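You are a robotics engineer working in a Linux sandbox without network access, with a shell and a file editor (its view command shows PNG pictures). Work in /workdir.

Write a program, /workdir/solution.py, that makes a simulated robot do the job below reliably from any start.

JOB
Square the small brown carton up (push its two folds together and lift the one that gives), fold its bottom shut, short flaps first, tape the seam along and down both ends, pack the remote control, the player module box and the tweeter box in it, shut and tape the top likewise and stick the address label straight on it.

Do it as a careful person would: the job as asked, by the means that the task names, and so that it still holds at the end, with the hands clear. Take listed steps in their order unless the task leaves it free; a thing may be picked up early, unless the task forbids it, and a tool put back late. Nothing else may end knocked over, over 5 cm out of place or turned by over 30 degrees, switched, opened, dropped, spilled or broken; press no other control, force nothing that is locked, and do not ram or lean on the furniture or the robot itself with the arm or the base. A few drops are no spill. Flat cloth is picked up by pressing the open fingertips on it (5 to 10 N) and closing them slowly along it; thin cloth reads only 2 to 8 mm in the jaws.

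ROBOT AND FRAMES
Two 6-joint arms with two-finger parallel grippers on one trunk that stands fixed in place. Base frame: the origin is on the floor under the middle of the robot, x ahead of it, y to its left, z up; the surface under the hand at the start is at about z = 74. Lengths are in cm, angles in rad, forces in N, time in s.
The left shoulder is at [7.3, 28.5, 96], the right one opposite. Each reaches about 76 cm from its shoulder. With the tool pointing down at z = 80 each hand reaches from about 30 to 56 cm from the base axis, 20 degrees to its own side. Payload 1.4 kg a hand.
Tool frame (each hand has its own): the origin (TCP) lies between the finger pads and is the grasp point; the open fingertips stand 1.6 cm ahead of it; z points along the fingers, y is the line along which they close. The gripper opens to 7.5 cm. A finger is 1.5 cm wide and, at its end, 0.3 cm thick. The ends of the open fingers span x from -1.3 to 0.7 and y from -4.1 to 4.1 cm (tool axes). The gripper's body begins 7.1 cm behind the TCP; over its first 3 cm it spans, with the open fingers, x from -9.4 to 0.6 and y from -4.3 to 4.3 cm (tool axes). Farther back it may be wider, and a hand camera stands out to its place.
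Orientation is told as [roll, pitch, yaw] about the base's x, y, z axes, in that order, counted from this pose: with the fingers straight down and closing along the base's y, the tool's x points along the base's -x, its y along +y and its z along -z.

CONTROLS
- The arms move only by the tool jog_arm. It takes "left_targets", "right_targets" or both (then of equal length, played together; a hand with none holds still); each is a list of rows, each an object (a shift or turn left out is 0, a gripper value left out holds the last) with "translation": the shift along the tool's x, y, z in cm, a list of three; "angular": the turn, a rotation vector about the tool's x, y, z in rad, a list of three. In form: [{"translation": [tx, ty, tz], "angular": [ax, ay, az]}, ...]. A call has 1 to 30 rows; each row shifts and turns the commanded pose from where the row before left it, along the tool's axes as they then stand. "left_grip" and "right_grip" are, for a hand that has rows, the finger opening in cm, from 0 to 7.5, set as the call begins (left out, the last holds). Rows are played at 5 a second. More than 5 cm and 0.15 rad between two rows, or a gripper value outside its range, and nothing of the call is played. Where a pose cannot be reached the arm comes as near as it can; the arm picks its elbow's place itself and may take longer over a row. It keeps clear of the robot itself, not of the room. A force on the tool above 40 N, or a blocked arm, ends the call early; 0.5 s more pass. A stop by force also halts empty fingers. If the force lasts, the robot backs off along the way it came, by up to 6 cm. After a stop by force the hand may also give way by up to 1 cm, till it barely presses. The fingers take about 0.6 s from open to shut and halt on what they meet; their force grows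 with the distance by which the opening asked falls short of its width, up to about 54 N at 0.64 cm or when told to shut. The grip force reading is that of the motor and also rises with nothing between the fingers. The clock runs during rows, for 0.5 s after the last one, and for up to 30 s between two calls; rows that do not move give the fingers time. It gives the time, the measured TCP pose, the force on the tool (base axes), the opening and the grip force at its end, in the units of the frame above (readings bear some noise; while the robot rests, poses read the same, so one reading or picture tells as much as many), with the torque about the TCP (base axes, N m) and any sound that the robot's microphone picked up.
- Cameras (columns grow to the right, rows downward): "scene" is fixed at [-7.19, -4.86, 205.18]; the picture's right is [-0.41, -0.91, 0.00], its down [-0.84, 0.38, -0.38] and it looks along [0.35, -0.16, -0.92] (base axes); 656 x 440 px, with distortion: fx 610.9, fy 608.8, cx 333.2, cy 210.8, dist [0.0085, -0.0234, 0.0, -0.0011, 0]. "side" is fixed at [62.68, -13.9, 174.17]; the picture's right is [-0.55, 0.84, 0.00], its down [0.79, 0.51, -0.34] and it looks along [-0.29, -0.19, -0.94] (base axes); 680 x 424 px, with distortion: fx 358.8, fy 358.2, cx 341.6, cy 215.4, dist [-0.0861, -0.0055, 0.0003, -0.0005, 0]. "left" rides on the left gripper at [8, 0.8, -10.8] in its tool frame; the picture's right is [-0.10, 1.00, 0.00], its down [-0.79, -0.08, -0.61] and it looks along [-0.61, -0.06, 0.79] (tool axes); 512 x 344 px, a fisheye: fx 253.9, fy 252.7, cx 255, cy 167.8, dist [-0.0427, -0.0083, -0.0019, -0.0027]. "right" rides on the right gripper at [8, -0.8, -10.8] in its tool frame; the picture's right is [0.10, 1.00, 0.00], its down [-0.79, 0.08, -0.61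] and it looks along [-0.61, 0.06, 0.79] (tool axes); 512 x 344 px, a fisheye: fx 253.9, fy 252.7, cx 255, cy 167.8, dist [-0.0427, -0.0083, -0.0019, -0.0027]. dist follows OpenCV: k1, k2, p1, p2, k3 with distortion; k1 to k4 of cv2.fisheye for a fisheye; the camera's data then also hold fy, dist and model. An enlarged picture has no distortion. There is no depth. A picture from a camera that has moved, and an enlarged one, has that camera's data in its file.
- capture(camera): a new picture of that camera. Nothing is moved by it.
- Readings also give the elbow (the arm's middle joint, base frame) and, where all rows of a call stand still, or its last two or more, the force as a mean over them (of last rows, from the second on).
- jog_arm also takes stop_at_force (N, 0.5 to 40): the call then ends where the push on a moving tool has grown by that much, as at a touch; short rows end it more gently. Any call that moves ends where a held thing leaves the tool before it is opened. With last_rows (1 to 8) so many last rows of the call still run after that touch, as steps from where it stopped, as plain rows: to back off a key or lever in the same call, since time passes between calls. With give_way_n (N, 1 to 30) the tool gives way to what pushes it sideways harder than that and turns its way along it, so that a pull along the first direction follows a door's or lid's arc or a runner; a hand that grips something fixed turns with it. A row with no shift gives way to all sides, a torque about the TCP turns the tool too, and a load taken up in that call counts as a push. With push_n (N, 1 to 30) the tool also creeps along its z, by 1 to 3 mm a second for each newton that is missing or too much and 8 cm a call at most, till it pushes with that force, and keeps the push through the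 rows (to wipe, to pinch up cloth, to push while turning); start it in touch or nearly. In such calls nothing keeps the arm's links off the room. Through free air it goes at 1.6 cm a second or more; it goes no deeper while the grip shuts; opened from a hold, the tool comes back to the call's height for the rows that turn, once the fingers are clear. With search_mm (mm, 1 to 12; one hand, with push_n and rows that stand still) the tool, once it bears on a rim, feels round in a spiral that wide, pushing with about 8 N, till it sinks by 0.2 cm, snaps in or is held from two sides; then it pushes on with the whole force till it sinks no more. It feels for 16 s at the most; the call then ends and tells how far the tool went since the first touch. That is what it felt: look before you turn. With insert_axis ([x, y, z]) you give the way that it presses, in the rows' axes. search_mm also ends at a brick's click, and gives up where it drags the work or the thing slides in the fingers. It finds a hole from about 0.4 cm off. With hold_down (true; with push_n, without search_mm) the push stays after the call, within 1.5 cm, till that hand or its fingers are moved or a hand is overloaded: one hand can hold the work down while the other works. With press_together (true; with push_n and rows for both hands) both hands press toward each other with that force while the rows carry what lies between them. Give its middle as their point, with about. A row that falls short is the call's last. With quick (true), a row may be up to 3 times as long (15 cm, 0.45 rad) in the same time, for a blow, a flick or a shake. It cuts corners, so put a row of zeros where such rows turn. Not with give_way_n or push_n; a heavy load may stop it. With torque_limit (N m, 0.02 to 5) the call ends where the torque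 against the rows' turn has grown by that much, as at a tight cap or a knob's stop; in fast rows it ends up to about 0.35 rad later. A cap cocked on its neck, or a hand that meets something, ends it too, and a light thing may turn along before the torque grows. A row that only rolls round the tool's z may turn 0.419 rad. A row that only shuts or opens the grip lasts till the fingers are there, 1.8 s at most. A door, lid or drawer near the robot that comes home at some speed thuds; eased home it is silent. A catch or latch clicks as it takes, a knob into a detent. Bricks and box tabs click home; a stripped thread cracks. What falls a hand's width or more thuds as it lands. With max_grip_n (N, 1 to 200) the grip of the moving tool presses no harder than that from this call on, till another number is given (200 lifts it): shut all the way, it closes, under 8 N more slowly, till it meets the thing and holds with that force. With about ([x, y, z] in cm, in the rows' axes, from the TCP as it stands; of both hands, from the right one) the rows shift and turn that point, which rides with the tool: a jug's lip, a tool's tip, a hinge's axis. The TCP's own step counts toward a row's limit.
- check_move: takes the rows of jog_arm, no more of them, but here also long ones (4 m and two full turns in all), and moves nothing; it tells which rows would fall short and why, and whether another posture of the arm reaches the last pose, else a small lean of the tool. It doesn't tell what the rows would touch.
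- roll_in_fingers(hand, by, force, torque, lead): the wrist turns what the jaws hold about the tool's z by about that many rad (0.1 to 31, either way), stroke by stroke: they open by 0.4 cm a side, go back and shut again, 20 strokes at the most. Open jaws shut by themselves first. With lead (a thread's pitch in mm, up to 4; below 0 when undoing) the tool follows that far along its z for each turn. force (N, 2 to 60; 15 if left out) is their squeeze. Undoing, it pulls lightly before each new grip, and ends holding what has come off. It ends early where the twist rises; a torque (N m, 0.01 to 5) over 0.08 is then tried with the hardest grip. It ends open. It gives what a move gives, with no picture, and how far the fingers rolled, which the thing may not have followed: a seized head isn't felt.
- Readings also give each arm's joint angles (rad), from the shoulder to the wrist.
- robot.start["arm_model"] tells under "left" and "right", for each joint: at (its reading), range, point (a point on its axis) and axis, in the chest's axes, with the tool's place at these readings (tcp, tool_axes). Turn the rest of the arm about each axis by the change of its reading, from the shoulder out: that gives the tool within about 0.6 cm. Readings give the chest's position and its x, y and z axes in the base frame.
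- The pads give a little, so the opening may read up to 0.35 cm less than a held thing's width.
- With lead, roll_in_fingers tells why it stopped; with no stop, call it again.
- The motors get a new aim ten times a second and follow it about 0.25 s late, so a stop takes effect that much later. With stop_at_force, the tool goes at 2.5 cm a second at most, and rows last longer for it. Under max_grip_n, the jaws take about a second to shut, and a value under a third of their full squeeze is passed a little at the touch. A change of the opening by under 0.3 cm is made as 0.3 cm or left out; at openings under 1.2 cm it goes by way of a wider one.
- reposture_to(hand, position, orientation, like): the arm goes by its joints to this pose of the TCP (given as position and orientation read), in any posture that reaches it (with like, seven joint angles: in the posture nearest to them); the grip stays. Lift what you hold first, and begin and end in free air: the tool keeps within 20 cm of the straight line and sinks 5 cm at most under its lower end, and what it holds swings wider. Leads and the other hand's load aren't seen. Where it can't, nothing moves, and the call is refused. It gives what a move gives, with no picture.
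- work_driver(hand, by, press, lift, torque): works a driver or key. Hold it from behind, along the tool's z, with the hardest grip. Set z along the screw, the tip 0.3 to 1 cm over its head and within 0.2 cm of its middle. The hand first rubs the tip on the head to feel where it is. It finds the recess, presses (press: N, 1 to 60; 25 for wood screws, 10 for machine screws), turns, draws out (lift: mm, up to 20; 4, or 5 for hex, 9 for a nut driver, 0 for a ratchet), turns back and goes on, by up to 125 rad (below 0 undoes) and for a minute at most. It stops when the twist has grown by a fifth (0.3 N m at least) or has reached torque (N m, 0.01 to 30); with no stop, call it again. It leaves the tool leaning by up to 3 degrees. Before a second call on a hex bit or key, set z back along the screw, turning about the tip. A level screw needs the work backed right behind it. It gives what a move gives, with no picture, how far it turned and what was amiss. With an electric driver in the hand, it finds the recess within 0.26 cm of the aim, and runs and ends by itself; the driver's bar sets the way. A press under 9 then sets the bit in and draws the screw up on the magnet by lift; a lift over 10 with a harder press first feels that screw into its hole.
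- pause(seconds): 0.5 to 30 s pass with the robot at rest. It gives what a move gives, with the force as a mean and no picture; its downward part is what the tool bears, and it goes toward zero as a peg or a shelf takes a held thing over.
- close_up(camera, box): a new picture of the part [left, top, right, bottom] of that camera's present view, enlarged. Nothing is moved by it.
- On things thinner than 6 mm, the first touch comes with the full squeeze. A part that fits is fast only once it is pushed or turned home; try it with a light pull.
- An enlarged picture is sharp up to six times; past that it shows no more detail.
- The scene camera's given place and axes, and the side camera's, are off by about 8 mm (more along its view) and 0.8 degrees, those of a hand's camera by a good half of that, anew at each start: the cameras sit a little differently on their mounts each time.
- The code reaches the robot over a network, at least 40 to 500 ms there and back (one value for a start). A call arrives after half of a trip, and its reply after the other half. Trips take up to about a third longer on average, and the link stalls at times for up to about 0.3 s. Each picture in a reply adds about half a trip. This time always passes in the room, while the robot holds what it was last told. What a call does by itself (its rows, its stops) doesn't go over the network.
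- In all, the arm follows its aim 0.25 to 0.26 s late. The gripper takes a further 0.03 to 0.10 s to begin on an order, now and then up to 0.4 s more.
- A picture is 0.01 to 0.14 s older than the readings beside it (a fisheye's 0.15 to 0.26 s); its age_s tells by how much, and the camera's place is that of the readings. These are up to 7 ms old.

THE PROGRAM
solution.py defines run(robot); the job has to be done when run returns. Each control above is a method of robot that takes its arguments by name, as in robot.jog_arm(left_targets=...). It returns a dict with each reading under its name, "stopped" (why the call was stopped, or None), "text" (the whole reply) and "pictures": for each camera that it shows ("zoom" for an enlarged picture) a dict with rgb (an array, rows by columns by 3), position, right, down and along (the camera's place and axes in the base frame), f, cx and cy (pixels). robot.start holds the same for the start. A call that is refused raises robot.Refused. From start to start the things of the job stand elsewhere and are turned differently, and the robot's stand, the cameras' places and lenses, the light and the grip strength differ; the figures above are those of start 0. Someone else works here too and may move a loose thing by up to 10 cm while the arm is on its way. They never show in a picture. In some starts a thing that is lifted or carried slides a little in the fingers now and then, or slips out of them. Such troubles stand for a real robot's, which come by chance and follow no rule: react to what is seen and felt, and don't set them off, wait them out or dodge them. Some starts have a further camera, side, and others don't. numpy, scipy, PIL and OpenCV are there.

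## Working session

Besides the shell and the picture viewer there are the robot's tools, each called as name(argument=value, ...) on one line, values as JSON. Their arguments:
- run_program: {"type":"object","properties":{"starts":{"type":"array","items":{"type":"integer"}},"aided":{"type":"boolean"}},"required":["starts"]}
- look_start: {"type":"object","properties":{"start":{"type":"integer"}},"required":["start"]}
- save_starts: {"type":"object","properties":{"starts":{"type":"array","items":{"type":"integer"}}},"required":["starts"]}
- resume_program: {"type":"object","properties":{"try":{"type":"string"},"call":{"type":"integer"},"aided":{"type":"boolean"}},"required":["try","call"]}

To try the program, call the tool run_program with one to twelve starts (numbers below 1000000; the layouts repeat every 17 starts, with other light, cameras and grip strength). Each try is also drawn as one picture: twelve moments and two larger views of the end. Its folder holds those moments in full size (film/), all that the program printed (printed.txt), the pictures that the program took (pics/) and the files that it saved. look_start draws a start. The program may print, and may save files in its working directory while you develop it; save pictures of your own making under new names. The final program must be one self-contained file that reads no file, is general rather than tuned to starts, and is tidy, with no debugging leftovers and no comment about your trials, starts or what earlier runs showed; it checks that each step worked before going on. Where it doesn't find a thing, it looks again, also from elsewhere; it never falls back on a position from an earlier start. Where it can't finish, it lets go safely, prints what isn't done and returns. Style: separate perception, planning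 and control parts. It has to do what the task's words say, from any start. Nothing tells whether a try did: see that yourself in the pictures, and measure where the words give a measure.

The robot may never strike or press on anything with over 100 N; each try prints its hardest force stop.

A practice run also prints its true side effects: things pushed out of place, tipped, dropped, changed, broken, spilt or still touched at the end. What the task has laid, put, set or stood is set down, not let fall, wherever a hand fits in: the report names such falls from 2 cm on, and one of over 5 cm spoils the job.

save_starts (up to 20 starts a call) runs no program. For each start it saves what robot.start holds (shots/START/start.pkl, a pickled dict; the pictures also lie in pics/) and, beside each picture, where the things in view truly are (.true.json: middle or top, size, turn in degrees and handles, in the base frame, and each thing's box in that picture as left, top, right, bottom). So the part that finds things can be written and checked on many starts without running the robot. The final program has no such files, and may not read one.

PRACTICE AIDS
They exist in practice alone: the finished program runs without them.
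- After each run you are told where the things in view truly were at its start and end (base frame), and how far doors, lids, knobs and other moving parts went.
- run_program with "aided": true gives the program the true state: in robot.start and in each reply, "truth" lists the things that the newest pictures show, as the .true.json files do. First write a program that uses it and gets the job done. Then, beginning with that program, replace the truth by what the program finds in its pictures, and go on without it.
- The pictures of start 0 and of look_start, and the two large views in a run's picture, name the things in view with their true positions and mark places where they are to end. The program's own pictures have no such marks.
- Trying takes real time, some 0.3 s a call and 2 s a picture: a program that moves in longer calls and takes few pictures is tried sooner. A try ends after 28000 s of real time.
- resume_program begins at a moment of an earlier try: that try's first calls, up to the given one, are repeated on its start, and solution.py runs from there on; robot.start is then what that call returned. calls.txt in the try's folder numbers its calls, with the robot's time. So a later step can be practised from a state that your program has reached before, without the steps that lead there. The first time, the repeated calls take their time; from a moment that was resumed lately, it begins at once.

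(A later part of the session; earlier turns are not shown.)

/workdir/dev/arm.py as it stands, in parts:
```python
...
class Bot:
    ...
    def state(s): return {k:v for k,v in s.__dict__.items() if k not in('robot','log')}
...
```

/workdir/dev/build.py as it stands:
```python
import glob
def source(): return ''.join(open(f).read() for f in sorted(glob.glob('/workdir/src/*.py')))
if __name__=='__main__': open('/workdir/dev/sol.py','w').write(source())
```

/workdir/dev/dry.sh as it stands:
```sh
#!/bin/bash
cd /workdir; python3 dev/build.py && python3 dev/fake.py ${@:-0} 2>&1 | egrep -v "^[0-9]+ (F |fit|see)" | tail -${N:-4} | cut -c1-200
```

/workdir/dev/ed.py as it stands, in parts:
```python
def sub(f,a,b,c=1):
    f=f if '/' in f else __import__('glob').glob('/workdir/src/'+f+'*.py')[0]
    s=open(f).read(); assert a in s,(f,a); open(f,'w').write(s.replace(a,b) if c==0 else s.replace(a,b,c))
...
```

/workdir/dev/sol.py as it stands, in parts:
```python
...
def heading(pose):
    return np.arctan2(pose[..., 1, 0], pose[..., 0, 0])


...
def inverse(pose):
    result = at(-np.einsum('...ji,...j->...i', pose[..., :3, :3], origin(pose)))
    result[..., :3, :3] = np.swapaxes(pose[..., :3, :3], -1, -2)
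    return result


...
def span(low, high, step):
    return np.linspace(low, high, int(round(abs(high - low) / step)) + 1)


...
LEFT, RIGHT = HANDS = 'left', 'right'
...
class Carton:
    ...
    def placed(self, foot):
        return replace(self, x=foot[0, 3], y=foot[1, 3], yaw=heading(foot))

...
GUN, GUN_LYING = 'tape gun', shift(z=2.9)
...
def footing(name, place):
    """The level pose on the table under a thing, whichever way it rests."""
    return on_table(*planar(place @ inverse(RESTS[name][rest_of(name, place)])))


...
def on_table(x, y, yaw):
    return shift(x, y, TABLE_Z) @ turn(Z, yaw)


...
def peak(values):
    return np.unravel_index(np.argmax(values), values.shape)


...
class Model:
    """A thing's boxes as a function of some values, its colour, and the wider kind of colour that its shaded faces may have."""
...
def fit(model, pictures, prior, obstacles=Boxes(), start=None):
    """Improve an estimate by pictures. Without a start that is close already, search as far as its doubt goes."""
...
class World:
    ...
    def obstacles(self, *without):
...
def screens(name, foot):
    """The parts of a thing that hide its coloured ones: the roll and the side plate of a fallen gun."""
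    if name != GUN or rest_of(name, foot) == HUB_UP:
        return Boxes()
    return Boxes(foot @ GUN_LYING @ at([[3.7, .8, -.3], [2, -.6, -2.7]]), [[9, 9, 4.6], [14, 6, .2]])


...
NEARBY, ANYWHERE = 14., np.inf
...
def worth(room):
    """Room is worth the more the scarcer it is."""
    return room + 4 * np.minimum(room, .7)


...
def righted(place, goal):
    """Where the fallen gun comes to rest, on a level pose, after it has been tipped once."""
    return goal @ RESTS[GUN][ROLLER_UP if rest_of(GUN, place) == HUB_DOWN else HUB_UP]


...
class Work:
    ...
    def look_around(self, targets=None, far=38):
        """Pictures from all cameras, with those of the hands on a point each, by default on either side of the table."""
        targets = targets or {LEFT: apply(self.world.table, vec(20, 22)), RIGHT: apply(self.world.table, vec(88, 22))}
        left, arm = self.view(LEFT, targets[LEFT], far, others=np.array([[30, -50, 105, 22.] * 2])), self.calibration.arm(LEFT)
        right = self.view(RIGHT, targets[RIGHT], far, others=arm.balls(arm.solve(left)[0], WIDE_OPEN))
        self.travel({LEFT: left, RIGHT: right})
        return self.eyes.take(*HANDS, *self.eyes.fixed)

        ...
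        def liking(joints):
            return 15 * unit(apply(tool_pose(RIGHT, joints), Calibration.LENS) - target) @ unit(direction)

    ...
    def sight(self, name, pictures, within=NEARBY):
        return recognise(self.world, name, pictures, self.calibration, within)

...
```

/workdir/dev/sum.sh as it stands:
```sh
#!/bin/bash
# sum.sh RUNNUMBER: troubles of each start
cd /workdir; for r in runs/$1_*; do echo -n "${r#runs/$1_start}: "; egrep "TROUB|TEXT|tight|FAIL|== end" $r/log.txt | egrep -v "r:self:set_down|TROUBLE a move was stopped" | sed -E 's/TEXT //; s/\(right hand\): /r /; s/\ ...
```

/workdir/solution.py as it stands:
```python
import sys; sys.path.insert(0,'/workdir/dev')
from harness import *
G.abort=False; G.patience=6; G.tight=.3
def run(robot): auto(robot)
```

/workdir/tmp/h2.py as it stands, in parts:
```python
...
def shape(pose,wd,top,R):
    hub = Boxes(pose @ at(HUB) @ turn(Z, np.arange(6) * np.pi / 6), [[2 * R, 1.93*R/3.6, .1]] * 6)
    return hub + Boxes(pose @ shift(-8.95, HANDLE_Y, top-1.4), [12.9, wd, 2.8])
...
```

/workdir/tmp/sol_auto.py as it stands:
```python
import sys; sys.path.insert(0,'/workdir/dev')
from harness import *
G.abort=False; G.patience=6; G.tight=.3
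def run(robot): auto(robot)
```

```bash
cd /workdir && python3 dev/build.py && python3 tmp/unused.py; wc -l dev/sol.py; awk 'length>140 {print FILENAME": "FNR": "length}' src/*.py; dev/sum.sh 081 | head -120
```

```text
unused ['_', 'run']
dups []
attrs []
match ['score']
undefined set()
long lines [201, 244, 444, 445, 479, 532, 540, 542, 545, 591, 602, 636, 737, 741, 742, 749, 757, 776, 824, 838, 844, 848, 860, 863, 934, 940, 957, 959, 987, 992, 1048, 1052, 1071, 1078, 1080, 1084, 1099, 1126, 1131, 1147, 1164, 1171, 1175, 1209, 1214, 1216, 1221, 1235, 1262, 1319, 1324, 1366, 1367, 1368, 1407, 1417, 1419, 1484, 1515, 1523, 1549, 1551, 1578, 1579, 1583, 1588, 1592, 1596, 1602, 1612, 1614, 1631, 1632, 1637, 1675, 1679, 1684, 1688, 1702, 1704, 1720, 1742, 1748, 1750, 1762, 1779, 1782, 1816, 1829, 1831, 1860, 1875, 1877, 1878, 1883, 1884, 1889, 1911, 1912, 1934, 1970, 1971, 1981, 2011, 2095, 2098, 2099, 2128, 2140, 2151, 2161, 2162, 2192, 2208, 2213, 2333, 2384, 2432, 2433, 2441, 2449, 2461, 2506, 2532, 2536, 2570, 2581, 2584, 2596, 2599, 2616, 2618, 2661, 2676, 2691, 2747, 2809, 2816, 2827, 2875, 2878, 2999, 3008, 3009, 3134, 3179, 3279]
885         trials = centre + 1.2 * np.random.default_rng(0).normal(size=(1500, len(ways))) @ ways
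886         changes = np.vstack([changes, trials[np.argsort(-merit(trials, blur, len(slopes) // 200 + 1))[:10]]])
951         trial = Calibration(errors)
952         tool = trial.arm(hand).pose(picture.joints[hand])
953         return picture.project(apply(picture.pose @ inverse(trial.camera_pose(picture)) @ tool, fingers))
1141     trials = list(states)
1147             trials += [replace(state.placed(guess), yaw=yaw) for yaw in [heading(guess), *([] if flat else state.yaw + span(-.35, .35, .35))]]
1148     return best(map(from_afar, trials))
1200         trials = np.r_[carton.flaps[flap], angles]
1201         scores = [evidence(carton.folded({flap: angle}).boxes()) for angle in trials] - 2 * (trials != trials[0])
1202         carton = carton.folded({flap: trials[np.argmax(scores - np.minimum(30 * abs(trials - trials[0]), 12))]})
2031 def footprint(calibration, ways, numbers):
2821     set_aside(work, hindrance, footprint(work.calibration, ways, numbers) + work_zone(work.spot))
3366             print(f'Stopped because {trouble}. Not done: ' + '; '.join(what for what, _ in STEPS[number:]) + '.')
3367 dev/sol.py
src/c5_things.py: 98: 143
src/c5_things.py: 119: 142
src/c5_things.py: 207: 141
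src/d1_planning.py: 129: 148
src/d3_places.py: 220: 141
src/f_work.py: 195: 144
103: 375 stop 7 r SLIP;910 stop 1 r 40 N;969 == end t=1428 cpu=201;
106: 485 the right forearm leant on something, up to 5 N;668 tight seal3 carto back -0.37 l:other:back13@2/8:2.1;944 == end t=1392 cpu=196;
200: 963 == end t=1249 cpu=208;
201: 517 TROUBLE the hands have no room at the remote control pack:3248 pick_up:2760 approach:2514;1032 == end t=1664 cpu=221;
202: 460 tight up2 carto lower -0.07 pair/swept;997 == end t=1892 cpu=298;
206: 940 == end t=1521 cpu=225;
209: 68 heard: thud / stop 11 r SLIP;989 == end t=1364 cpu=265;
211: 70 right: meets the robot's body; short by 0.5 cm;99 tight square carto lift 0.25 r:self:pinch4@30;819 tight seal3 carto roll 0.08 r:self:press8@43;955 tight seal4 carto roll 0.05 r:self:touch1@36;1038 == end t=1477 cpu=240;
212: 145 tight square carto lift -0.41 r:obst:lower1@33;1005 == end t=1639 cpu=254;
214: 908 stop 5 r SLIP;1035 == end t=1420 cpu=219;
215: 939 == end t=1295 cpu=205;
216: 55 stop 5 r 40 N;479 tight pack1 remot leave 0.26 l:reach:ready0@0;972 == end t=1285 cpu=247;
```

```bash
cd /workdir && for p in c5_things.py:98 c5_things.py:119 c5_things.py:207 d1_planning.py:129 d3_places.py:220 f_work.py:195; do f=${p%%:*}; n=${p##*:}; echo "--- $p"; sed -n "$((n-3)),$((n+2))p" src/$f; done; sed -n 470,490p runs/081_start106/log.txt | cut -c1-200
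```

```text
--- c5_things.py:98
    """A thing's place as its outline in the pictures shows it, near a guess, and the estimate of that."""
    (_, colour, shape), rest = LOOKS[name], RESTS[name][rest_of(name, guess)]
    prior = Estimate.guess(calibration, planar(footing(name, guess)), [doubt, doubt, doubt / 9])
    estimate = fit(Model(lambda *place: shape(on_table(*place) @ rest), colour), pictures, prior, world.obstacles(name) + screens(name, guess))
    return on_table(*estimate.values) @ rest, estimate

--- c5_things.py:119
        yaws = state.yaw + (span(-1.2, 1.2, .05) if flat else span(-.7, .7, .1))
        guess = search(world, 'carton', [carton_pattern(state)], yaws, pictures, within)[1]
        if guess is not None:
            trials += [replace(state.placed(guess), yaw=yaw) for yaw in [heading(guess), *([] if flat else state.yaw + span(-.35, .35, .35))]]
    return best(map(from_afar, trials))

--- c5_things.py:207
        if better.support > .4:
            estimate = better
            agreeing.append(picture)
    if any(sum(picture.camera == hand for picture in agreeing) < .7 * sum(picture.camera == hand for picture in pictures) for hand in HANDS):
        return False
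    estimate = fit(model, agreeing, prior, obstacles, estimate.mean)
--- d1_planning.py:129
    (left, left_room, left_balls), (right, right_room, right_balls) = rated[LEFT], rated[RIGHT]
    gaps = arm_gaps(left_balls[:, None], right_balls[None], np.minimum(FINGER_SLACK, 1.5))
    room = np.minimum(np.minimum(left_room[:, None], right_room), gaps.min((2, 3)) - .5)
    i, j = peak(worth(room) + (ways[LEFT].liking[left] + np.minimum(left_room, 1))[:, None] + ways[RIGHT].liking[right] + np.minimum(right_room, 1))
    return {LEFT: left[i], RIGHT: right[j]}, min(room[i, j], swept)

--- d3_places.py:220

    x, y, yaw = grid(span(-15, 15, 5), span(-15, 15, 5), span(-2.4, 2.4, .4))
    feet = shift(x, y) @ footing(GUN, place) @ turn(Z, yaw)
    goals, kinds = np.concatenate([righted(place, feet), *[feet @ inverse(footing(GUN, place)) @ place] * 2]), np.repeat(range(3), len(feet))
    rims = passing(bulk(GUN, place).rim_points(), place, [goals])
    room = np.minimum((obstacles + TRUNK).gap(rims), world.inset(rims) - 1).min(1)
--- f_work.py:195
        """Find a thing anywhere on the table, in these pictures or in further ones from other places."""
        tries = [{hand: apply(self.world.table, vec(52 + SIDE[hand] * aside, deep)) for hand in HANDS}
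                 for aside, deep in ((25, 30), (10, 18), (40, 12))]
        if not self.sight(name, pictures, ANYWHERE) and not any(self.sight(name, self.look_around(targets, 32), ANYWHERE) for targets in tries):
            raise Trouble(f'the {name} is nowhere to be seen')
```

```bash
cd /workdir && python3 dev/tapes.py 081; ls runs | tail -30 | tr '\n' ' '
```

```text
078_start76 078_start79 078_start82 078_start83 078_start84 078_start92 079_start100 079_start101 079_start102 079_start103 079_start104 079_start105 079_start106 079_start107 079_start108 079_start109 079_start110 079_start111 081_start103 081_start106 081_start200 081_start201 081_start202 081_start206 081_start209 081_start211 081_start212 081_start214 081_start215 081_start216 
```

View /workdir/tmp/a.png

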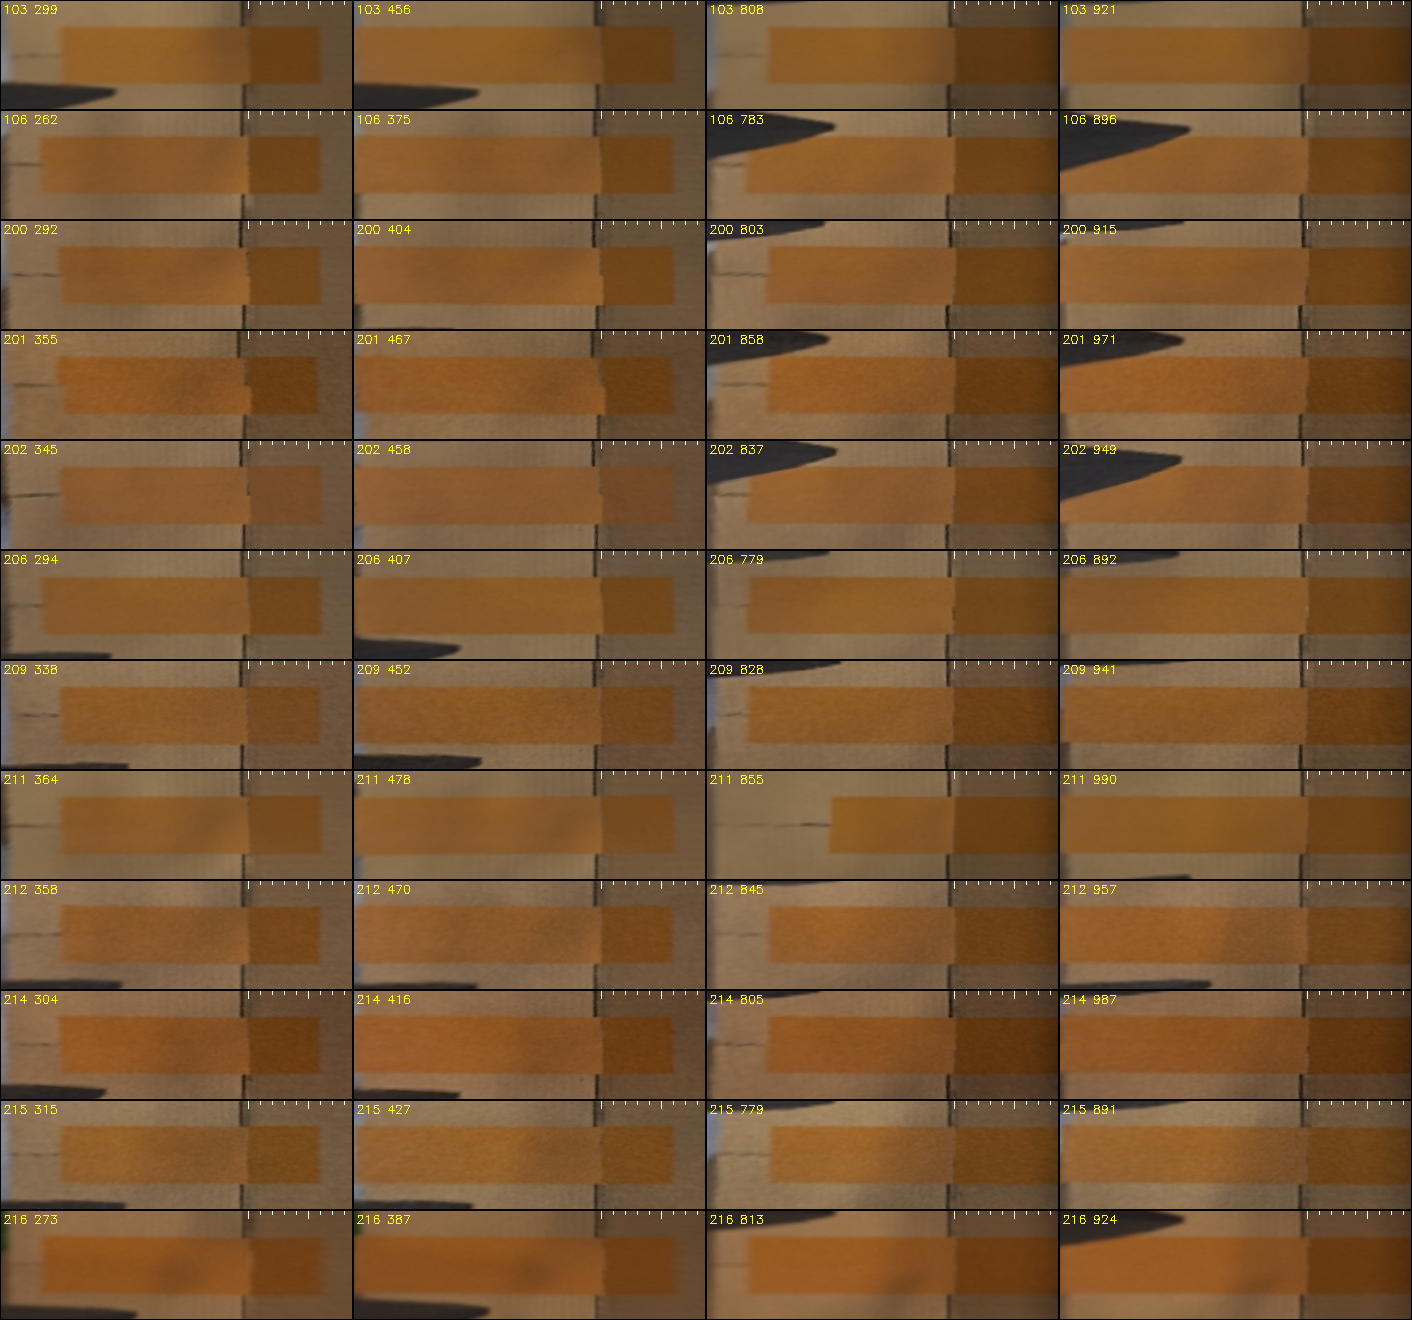

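```bash
cd /workdir; cat dev/tapes.py
```

```text
"""tapes.py run : for each start, the right-camera picture of each successful tape check, unwrapped -> tmp/a.png"""
import sys; sys.path.insert(0,'/workdir/dev')
from data import *
rows=[]
for d in sorted(glob.glob('/workdir/runs/%s_start*'%sys.argv[1])):
    if not os.path.exists(d+'/checks.pkl'): continue
    run=d.split('/')[-1]; row=[]
    for n,name,a,ns,poses,cal,r in stream(d+'/checks.pkl'):
        if name!='shows_tape' or not r: continue
        c=a[0]; P,_=load_obs(run,cal,lambda o:o['n'] in ns); k=[i for i,p in enumerate(P) if p.camera=='right']
        if not k: continue
        p=P[k[0]]; p.pose=poses[k[0]]; s,v=np.meshgrid(np.arange(-10.2,19,1/12),np.arange(-4.5,4.5,1/12))
        pts=np.stack([np.minimum(s,10.4),v,-np.maximum(s-10.4,0)],-1); uv=p.project(apply(c.top,pts)).astype(np.float32)
        o=[o for o in stream(d+'/obs.pkl') if o['n']==ns[k[0]]][0]; im=cv2.remap(cv2.imdecode(o['data']['rgb'],1),uv[...,0],uv[...,1],cv2.INTER_LINEAR)
        im=np.clip(im*(130/np.median(im[...,0])),0,255).astype(np.uint8)
        for x in range(0,9): im[:4+4*(x%5==0),int((20.6+x)*12)]=255
        cv2.putText(im,f'{run[9:]} {n}',(2,12),0,.4,(255,255,0)); row.append(np.pad(im,[(1,1),(1,1),(0,0)]))
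    if row: rows.append(np.hstack((row+[0*row[0]]*4)[:4]))
cv2.imwrite('/workdir/tmp/a.png',np.vstack(rows)[...,::-1])
```

```bash
cd /workdir && cat dev/ed.py | head -30 && python3 - <<'EOF'
import sys; sys.path.insert(0,'dev')
from ed import *
sub('c5',"""    estimate = fit(Model(lambda *place: shape(on_table(*place) @ rest), colour), pictures, prior, world.obstacles(name) + screens(name, guess))
""","""    model = Model(lambda *place: shape(on_table(*place) @ rest), colour)
    estimate = fit(model, pictures, prior, world.obstacles(name) + screens(name, guess))
""")
sub('c5',"""            trials += [replace(state.placed(guess), yaw=yaw) for yaw in [heading(guess), *([] if flat else state.yaw + span(-.35, .35, .35))]]
""","""            headings = [heading(guess), *([] if flat else state.yaw + span(-.35, .35, .35))]
            trials += [replace(state.placed(guess), yaw=yaw) for yaw in headings]
""")
sub('c5',"""    if any(sum(picture.camera == hand for picture in agreeing) < .7 * sum(picture.camera == hand for picture in pictures) for hand in HANDS):
        return False
""","""    if any(sum(picture.camera == hand for picture in agreeing) < .7 * sum(picture.camera == hand for picture in pictures)
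           for hand in HANDS):
        return False
""")
sub('d1',"""    i, j = peak(worth(room) + (ways[LEFT].liking[left] + np.minimum(left_room, 1))[:, None] + ways[RIGHT].liking[right] + np.minimum(right_room, 1))
""","""    i, j = peak(worth(room) + (ways[LEFT].liking[left] + np.minimum(left_room, 1))[:, None]
                + ways[RIGHT].liking[right] + np.minimum(right_room, 1))
""")
sub('d3',"""    goals, kinds = np.concatenate([righted(place, feet), *[feet @ inverse(footing(GUN, place)) @ place] * 2]), np.repeat(range(3), len(feet))
""","""    goals = np.concatenate([righted(place, feet), *[feet @ inverse(footing(GUN, place)) @ place] * 2])
    kinds = np.repeat(range(3), len(feet))
""")
sub('f_',"""        if not self.sight(name, pictures, ANYWHERE) and not any(self.sight(name, self.look_around(targets, 32), ANYWHERE) for targets in tries):
""","""        further = (self.look_around(targets, 32) for targets in tries)
        if not self.sight(name, pictures, ANYWHERE) and not any(self.sight(name, views, ANYWHERE) for views in further):
""")
EOF
python3 dev/build.py && python3 tmp/unused.py | head -5 && cp tmp/sol_auto.py solution.py && dev/dry.sh 2>&1 | tail -5
```

```text
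def sub(f,a,b,c=1):
    f=f if '/' in f else __import__('glob').glob('/workdir/src/'+f+'*.py')[0]
    s=open(f).read(); assert a in s,(f,a); open(f,'w').write(s.replace(a,b) if c==0 else s.replace(a,b,c))
def cut(f,a,b,new):
    """replace from a up to (not including) b"""
    f=f if '/' in f else __import__('glob').glob('/workdir/src/'+f+'*.py')[0]
    s=open(f).read(); i=s.index(a); j=s.index(b,i+1) if b else len(s); open(f,'w').write(s[:i]+new+s[j:])
unused ['_', 'run']
dups []
attrs []
match ['score']
undefined set()
324 == seal4 t=822 cpu=53
350 == label t=909 cpu=57
369 == clear t=960 cpu=58
370 == end t=962 cpu=58
```

```bash
cd /workdir && cp dev/sol.py solution.py && cp dev/sol.py tmp/sol_v2.py && head -30 solution.py
```

```text
"""Square up, fold, tape, pack and label the small brown carton with two arms.

Lengths are in cm, angles in rad, forces in N. A pose is a 4x4 matrix, and most
functions take whole stacks of them. The parts of the program are

    geometry and models   shapes and sizes of the robot and of the things
    perception            finds the things in pictures and calibrates the arms
    planning              chooses places, hand postures and ways between them
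    control               drives the soft arms along planned ways
    the job               the steps in their order, each with its check
"""
import re
import time
from contextlib import suppress
from dataclasses import dataclass, field, replace
from functools import partial
from itertools import product

import cv2
import numpy as np
from scipy import ndimage
from scipy.linalg import block_diag
from scipy.spatial.transform import Rotation

# =============================================================================
# Geometry
# =============================================================================

X, Y, Z = np.eye(3)
QUARTER = np.pi / 2
```

run_program(starts=[300,301,302,303,304,305,306,307,308,309,310,311])

```text
start 300: the program ran to its end; ended at 227 s after 161 calls; force stops 1, the hardest at 40 N; side effects: none; picture: runs/082_start300/film.png
truly, at the start (base frame, cm): remote control middle [55.8, -10.2, 74.9], turned 41.0 degrees; small brown carton inside top [30.2, -15.6, 81.3], turned -138.0 degrees; player module box middle [39.9, -0.5, 75.4], turned 134.0 degrees; tweeter box middle [55.5, 10.3, 75.8], turned -46.0 degrees; address label middle [63.5, -2.1, 81.5], turned -119.0 degrees; small brown carton front top flap middle [38.7, -24.9, 74.2], turned to 0.0 degrees (shut 90.0, open 0.0); small brown carton back top flap middle [28.3, -34.4, 75.1], turned to 0.0 degrees (shut 90.0, open 0.0); small brown carton left top flap middle [40.6, -22.6, 74.8], turned to 0.0 degrees (shut 90.0, open 0.0); small brown carton back wall middle [22.7, -28.2, 75.1], turned to 178.0 degrees (shut 90.0, open 0.0); small brown carton left wall middle [35.2, -16.7, 74.8], turned to 2.0 degrees (shut 90.0, open 0.0); small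 brown carton left bottom flap middle [29.8, -10.8, 74.8], turned to 0.0 degrees (shut 90.0, open 0.0); small brown carton front bottom flap middle [27.4, -12.5, 74.2], turned to 0.0 degrees (shut 90.0, open 0.0); small brown carton back bottom flap middle [17.0, -22.0, 75.1], turned to 0.0 degrees (shut 90.0, open 0.0); carton leaflet middle [49.6, -54.7, 87.3], turned -124.0 degrees; red tape gun middle [10.7, -55.0, 76.9], turned -30.0 degrees; label feeder middle [66.3, -3.7, 77.7], turned -119.0 degrees
truly, at the end (base frame, cm): small brown carton middle [45.0, -0.7, 74.2], turned -108.0 degrees; remote control middle [12.2, -77.2, 74.9], turned -61.0 degrees; small brown carton inside top [41.0, 0.6, 81.3], turned -108.0 degrees; player module box middle [-5.8, -68.6, 75.4], turned 180.0 degrees; tweeter box middle [55.6, 10.7, 75.8], turned -42.0 degrees; address label middle [63.5, -2.1, 81.5], turned -119.0 degrees; small brown carton back wall middle [41.1, -12.2, 81.6], turned to 150.0 degrees (shut 90.0, open 0.0); small brown carton back bottom flap middle [33.2, -9.6, 81.6], turned to 0.1 degrees (shut 90.0, open 0.0); small brown carton back top flap middle [49.1, -14.9, 81.6], turned to 0.2 degrees (shut 90.0, open 0.0); small brown carton right wall middle [39.9, -16.1, 77.7], turned to 30.0 degrees (shut 90.0, open 0.0); small brown carton right bottom flap middle [32.3, -13.5, 77.7], turned to -0.0 degrees (shut 90.0, open 0.0); small brown carton right top flap middle [47.4, -18.6, 77.7], turned to 0.0 degrees (shut 90.0, open 0.0); carton leaflet middle [49.8, -54.9, 87.3], turned -125.0 degrees; small brown carton left bottom flap middle [38.6, 5.6, 78.0], turned to 1.1 degrees (shut 90.0, open 0.0); small brown carton left wall middle [46.2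, 3.1, 78.0], turned to 30.0 degrees (shut 90.0, open 0.0)
truly, parts that move: small brown carton front top flap turns from 90 (shut) to 0 (open) degrees: 0 at the start, 0 to 0 on the way, 0 at the end; small brown carton back top flap turns from 90 (shut) to 0 (open) degrees: 0 at the start, 0 to 0.6 on the way, 0.2 at the end; small brown carton left top flap turns from 90 (shut) to 0 (open) degrees: 0 at the start, 0 to 0 on the way, 0 at the end; small brown carton back wall turns from 90 (shut) to 0 (open) degrees: 178 at the start, 97.1 to 178 on the way, 150 at the end; small brown carton left wall turns from 90 (shut) to 0 (open) degrees: 2 at the start, 2 to 82.9 on the way, 30 at the end; small brown carton left bottom flap turns from 90 (shut) to 0 (open) degrees: 0 at the start, 0 to 2.4 on the way, 1.1 at the end; small brown carton front bottom flap turns from 90 (shut) to 0 (open) degrees: 0 at the start, 0 to 0.2 on the way, 0.2 at the end; small brown carton back bottom flap turns from 90 (shut) to 0 (open) degrees: 0 at the start, 0 to 0.1 on the way, 0.1 at the end
Stopped because the hands have no room at the carton. Not done: square the carton up; stand it bottom up; shut the bottom and tape it from one end; turn it end for end; tape the bottom from the other end; stand it on its bottom; pack the remote control; pack the player module box; pack the tweeter box; shut the top and tape it from one end; turn it end for end; tape the top from the other end; stick the label on; take the hands clear.

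start 301: the program ran to its end; ended at 1371 s after 965 calls; force stops 2, the hardest at 50 N; side effects: none; picture: runs/082_start301/film.png
truly, at the start (base frame, cm): remote control middle [46.0, 34.4, 74.9], turned -169.0 degrees; small brown carton inside top [45.6, 2.7, 81.3], turned -110.0 degrees; player module box middle [35.8, 23.0, 75.4], turned 163.0 degrees; tweeter box middle [35.5, 35.7, 75.8], turned 145.0 degrees; address label middle [55.7, 22.3, 81.5], turned -79.0 degrees; small brown carton back bottom flap middle [37.0, -9.1, 75.1], turned to 0.0 degrees (shut 90.0, open 0.0); small brown carton front bottom flap middle [41.7, 4.1, 74.2], turned to 0.0 degrees (shut 90.0, open 0.0); small brown carton left bottom flap middle [43.1, 6.8, 74.8], turned to 0.0 degrees (shut 90.0, open 0.0); small brown carton back wall middle [44.9, -11.9, 75.1], turned to 178.0 degrees (shut 90.0, open 0.0); label feeder middle [58.9, 22.9, 77.7], turned -79.0 degrees; small brown carton left wall middle [50.6, 4.1, 74.8], turned to 2.0 degrees (shut 90.0, open 0.0); small brown carton back top flap middle [52.8, -14.7, 75.1], turned to 0.0 degrees (shut 90.0, open 0.0); small brown carton front top flap middle [57.5, -1.6, 74.2], turned to 0.0 degrees (shut 90.0, open 0.0); small brown carton left top flap middle [58.2, 1.4, 74.8], turned to 0.0 degrees (shut 90.0, open 0.0)
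truly, at the end (base frame, cm): small brown carton middle [47.2, -14.7, 79.0], turned -92.0 degrees; address label middle [36.6, -14.3, 84.0], turned 179.0 degrees; small brown carton back top flap middle [36.4, -14.4, 83.8], turned to 90.3 degrees (shut 90.0, open 0.0); small brown carton right top flap middle [39.8, -21.1, 83.4], turned to 90.0 degrees (shut 90.0, open 0.0); small brown carton front top flap middle [43.6, -14.6, 83.8], turned to 90.3 degrees (shut 90.0, open 0.0); small brown carton back wall middle [32.8, -14.3, 79.0], turned to 90.6 degrees (shut 90.0, open 0.0); small brown carton left top flap middle [40.3, -7.9, 83.4], turned to 90.0 degrees (shut 90.0, open 0.0); small brown carton right wall middle [39.6, -24.7, 79.0], turned to 89.4 degrees (shut 90.0, open 0.0); small brown carton left wall middle [40.4, -4.3, 79.0], turned to 89.4 degrees (shut 90.0, open 0.0); red tape gun middle [39.8, -47.2, 76.9], turned 32.0 degrees
truly, parts that move: small brown carton back bottom flap turns from 90 (shut) to 0 (open) degrees: 0 at the start, -12.3 to 90.4 on the way, 90 at the end; small brown carton front bottom flap turns from 90 (shut) to 0 (open) degrees: 0 at the start, -0.7 to 90.3 on the way, 90 at the end; small brown carton left bottom flap turns from 90 (shut) to 0 (open) degrees: 0 at the start, 0 to 126.1 on the way, 89.7 at the end; small brown carton back wall turns from 90 (shut) to 0 (open) degrees: 178 at the start, 45 to 178 on the way, 90.6 at the end; small brown carton left wall turns from 90 (shut) to 0 (open) degrees: 2 at the start, 2 to 135 on the way, 89.4 at the end; small brown carton back top flap turns from 90 (shut) to 0 (open) degrees: 0 at the start, -11.6 to 90.3 on the way, 90.3 at the end; small brown carton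 front top flap turns from 90 (shut) to 0 (open) degrees: 0 at the start, -0.3 to 90.3 on the way, 90.3 at the end; small brown carton left top flap turns from 90 (shut) to 0 (open) degrees: 0 at the start, 0 to 116.1 on the way, 90 at the end

start 302: the program ran to its end; ended at 1545 s after 1029 calls; force stops 0; side effects: none; picture: runs/082_start302/film.png
truly, at the start (base frame, cm): small brown carton middle [42.7, -22.1, 74.2], turned -116.0 degrees; remote control middle [49.3, -3.3, 74.9], turned 35.0 degrees; small brown carton inside top [38.9, -20.3, 81.3], turned -116.0 degrees; player module box middle [54.9, 6.9, 75.4], turned 176.0 degrees; tweeter box middle [67.2, 10.1, 75.8], turned -76.0 degrees; address label middle [70.3, -0.8, 81.5], turned -118.0 degrees; small brown carton left bottom flap middle [36.8, -15.9, 74.8], turned to 0.0 degrees (shut 90.0, open 0.0); small brown carton front bottom flap middle [35.2, -18.5, 74.2], turned to 0.0 degrees (shut 90.0, open 0.0); small brown carton back bottom flap middle [29.1, -31.1, 75.1], turned to 0.0 degrees (shut 90.0, open 0.0); small brown carton left wall middle [44.0, -19.4, 74.8], turned to 2.0 degrees (shut 90.0, open 0.0); small brown carton right bottom flap middle [28.1, -34.0, 74.4], turned to -0.0 degrees (shut 90.0, open 0.0); small brown carton back wall middle [36.6, -34.7, 75.1], turned to 178.0 degrees (shut 90.0, open 0.0); small brown carton right wall middle [35.3, -37.5, 74.4], turned to 2.0 degrees (shut 90.0, open 0.0); small brown carton left top flap middle [51.2, -22.9, 74.8], turned to 0.0 degrees (shut 90.0, open 0.0); small brown carton front top flap middle [50.3, -25.8, 74.2], turned to 0.0 degrees (shut 90.0, open 0.0); small brown carton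 back top flap middle [44.2, -38.4, 75.1], turned to 0.0 degrees (shut 90.0, open 0.0)
truly, at the end (base frame, cm): small brown carton middle [47.5, -18.5, 79.0], turned -97.0 degrees; address label middle [37.0, -17.1, 84.0], turned 176.0 degrees; small brown carton back top flap middle [36.7, -17.3, 83.8], turned to 90.3 degrees (shut 90.0, open 0.0); small brown carton right top flap middle [39.5, -24.3, 83.4], turned to 90.0 degrees (shut 90.0, open 0.0); small brown carton front top flap middle [43.9, -18.1, 83.8], turned to 90.2 degrees (shut 90.0, open 0.0); small brown carton back wall middle [33.2, -16.9, 79.0], turned to 90.5 degrees (shut 90.0, open 0.0); small brown carton left top flap middle [41.2, -11.1, 83.4], turned to 90.0 degrees (shut 90.0, open 0.0); small brown carton right wall middle [39.1, -27.8, 79.0], turned to 89.5 degrees (shut 90.0, open 0.0); small brown carton left wall middle [41.6, -7.6, 79.0], turned to 89.5 degrees (shut 90.0, open 0.0); red tape gun middle [18.1, -51.3, 76.9], turned 7.0 degrees; carton leaflet middle [52.1, -55.2, 87.3], turned -125.0 degrees
truly, parts that move: small brown carton left bottom flap turns from 90 (shut) to 0 (open) degrees: 0 at the start, 0 to 131.5 on the way, 89.7 at the end; small brown carton front bottom flap turns from 90 (shut) to 0 (open) degrees: 0 at the start, -0.6 to 90.4 on the way, 90 at the end; small brown carton back bottom flap turns from 90 (shut) to 0 (open) degrees: 0 at the start, -11.8 to 90.4 on the way, 90 at the end; small brown carton left wall turns from 90 (shut) to 0 (open) degrees: 2 at the start, 2 to 135 on the way, 89.5 at the end; small brown carton right bottom flap turns from 90 (shut) to 0 (open) degrees: -0 at the start, -0 to 123.2 on the way, 89.7 at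 the end; small brown carton back wall turns from 90 (shut) to 0 (open) degrees: 178 at the start, 45 to 178 on the way, 90.5 at the end; small brown carton right wall turns from 90 (shut) to 0 (open) degrees: 2 at the start, 2 to 135 on the way, 89.5 at the end; small brown carton left top flap turns from 90 (shut) to 0 (open) degrees: 0 at the start, 0 to 117.5 on the way, 90 at the end

start 303: the program ran to its end; ended at 1497 s after 1120 calls; force stops 0; side effects: none; picture: runs/082_start303/film.png
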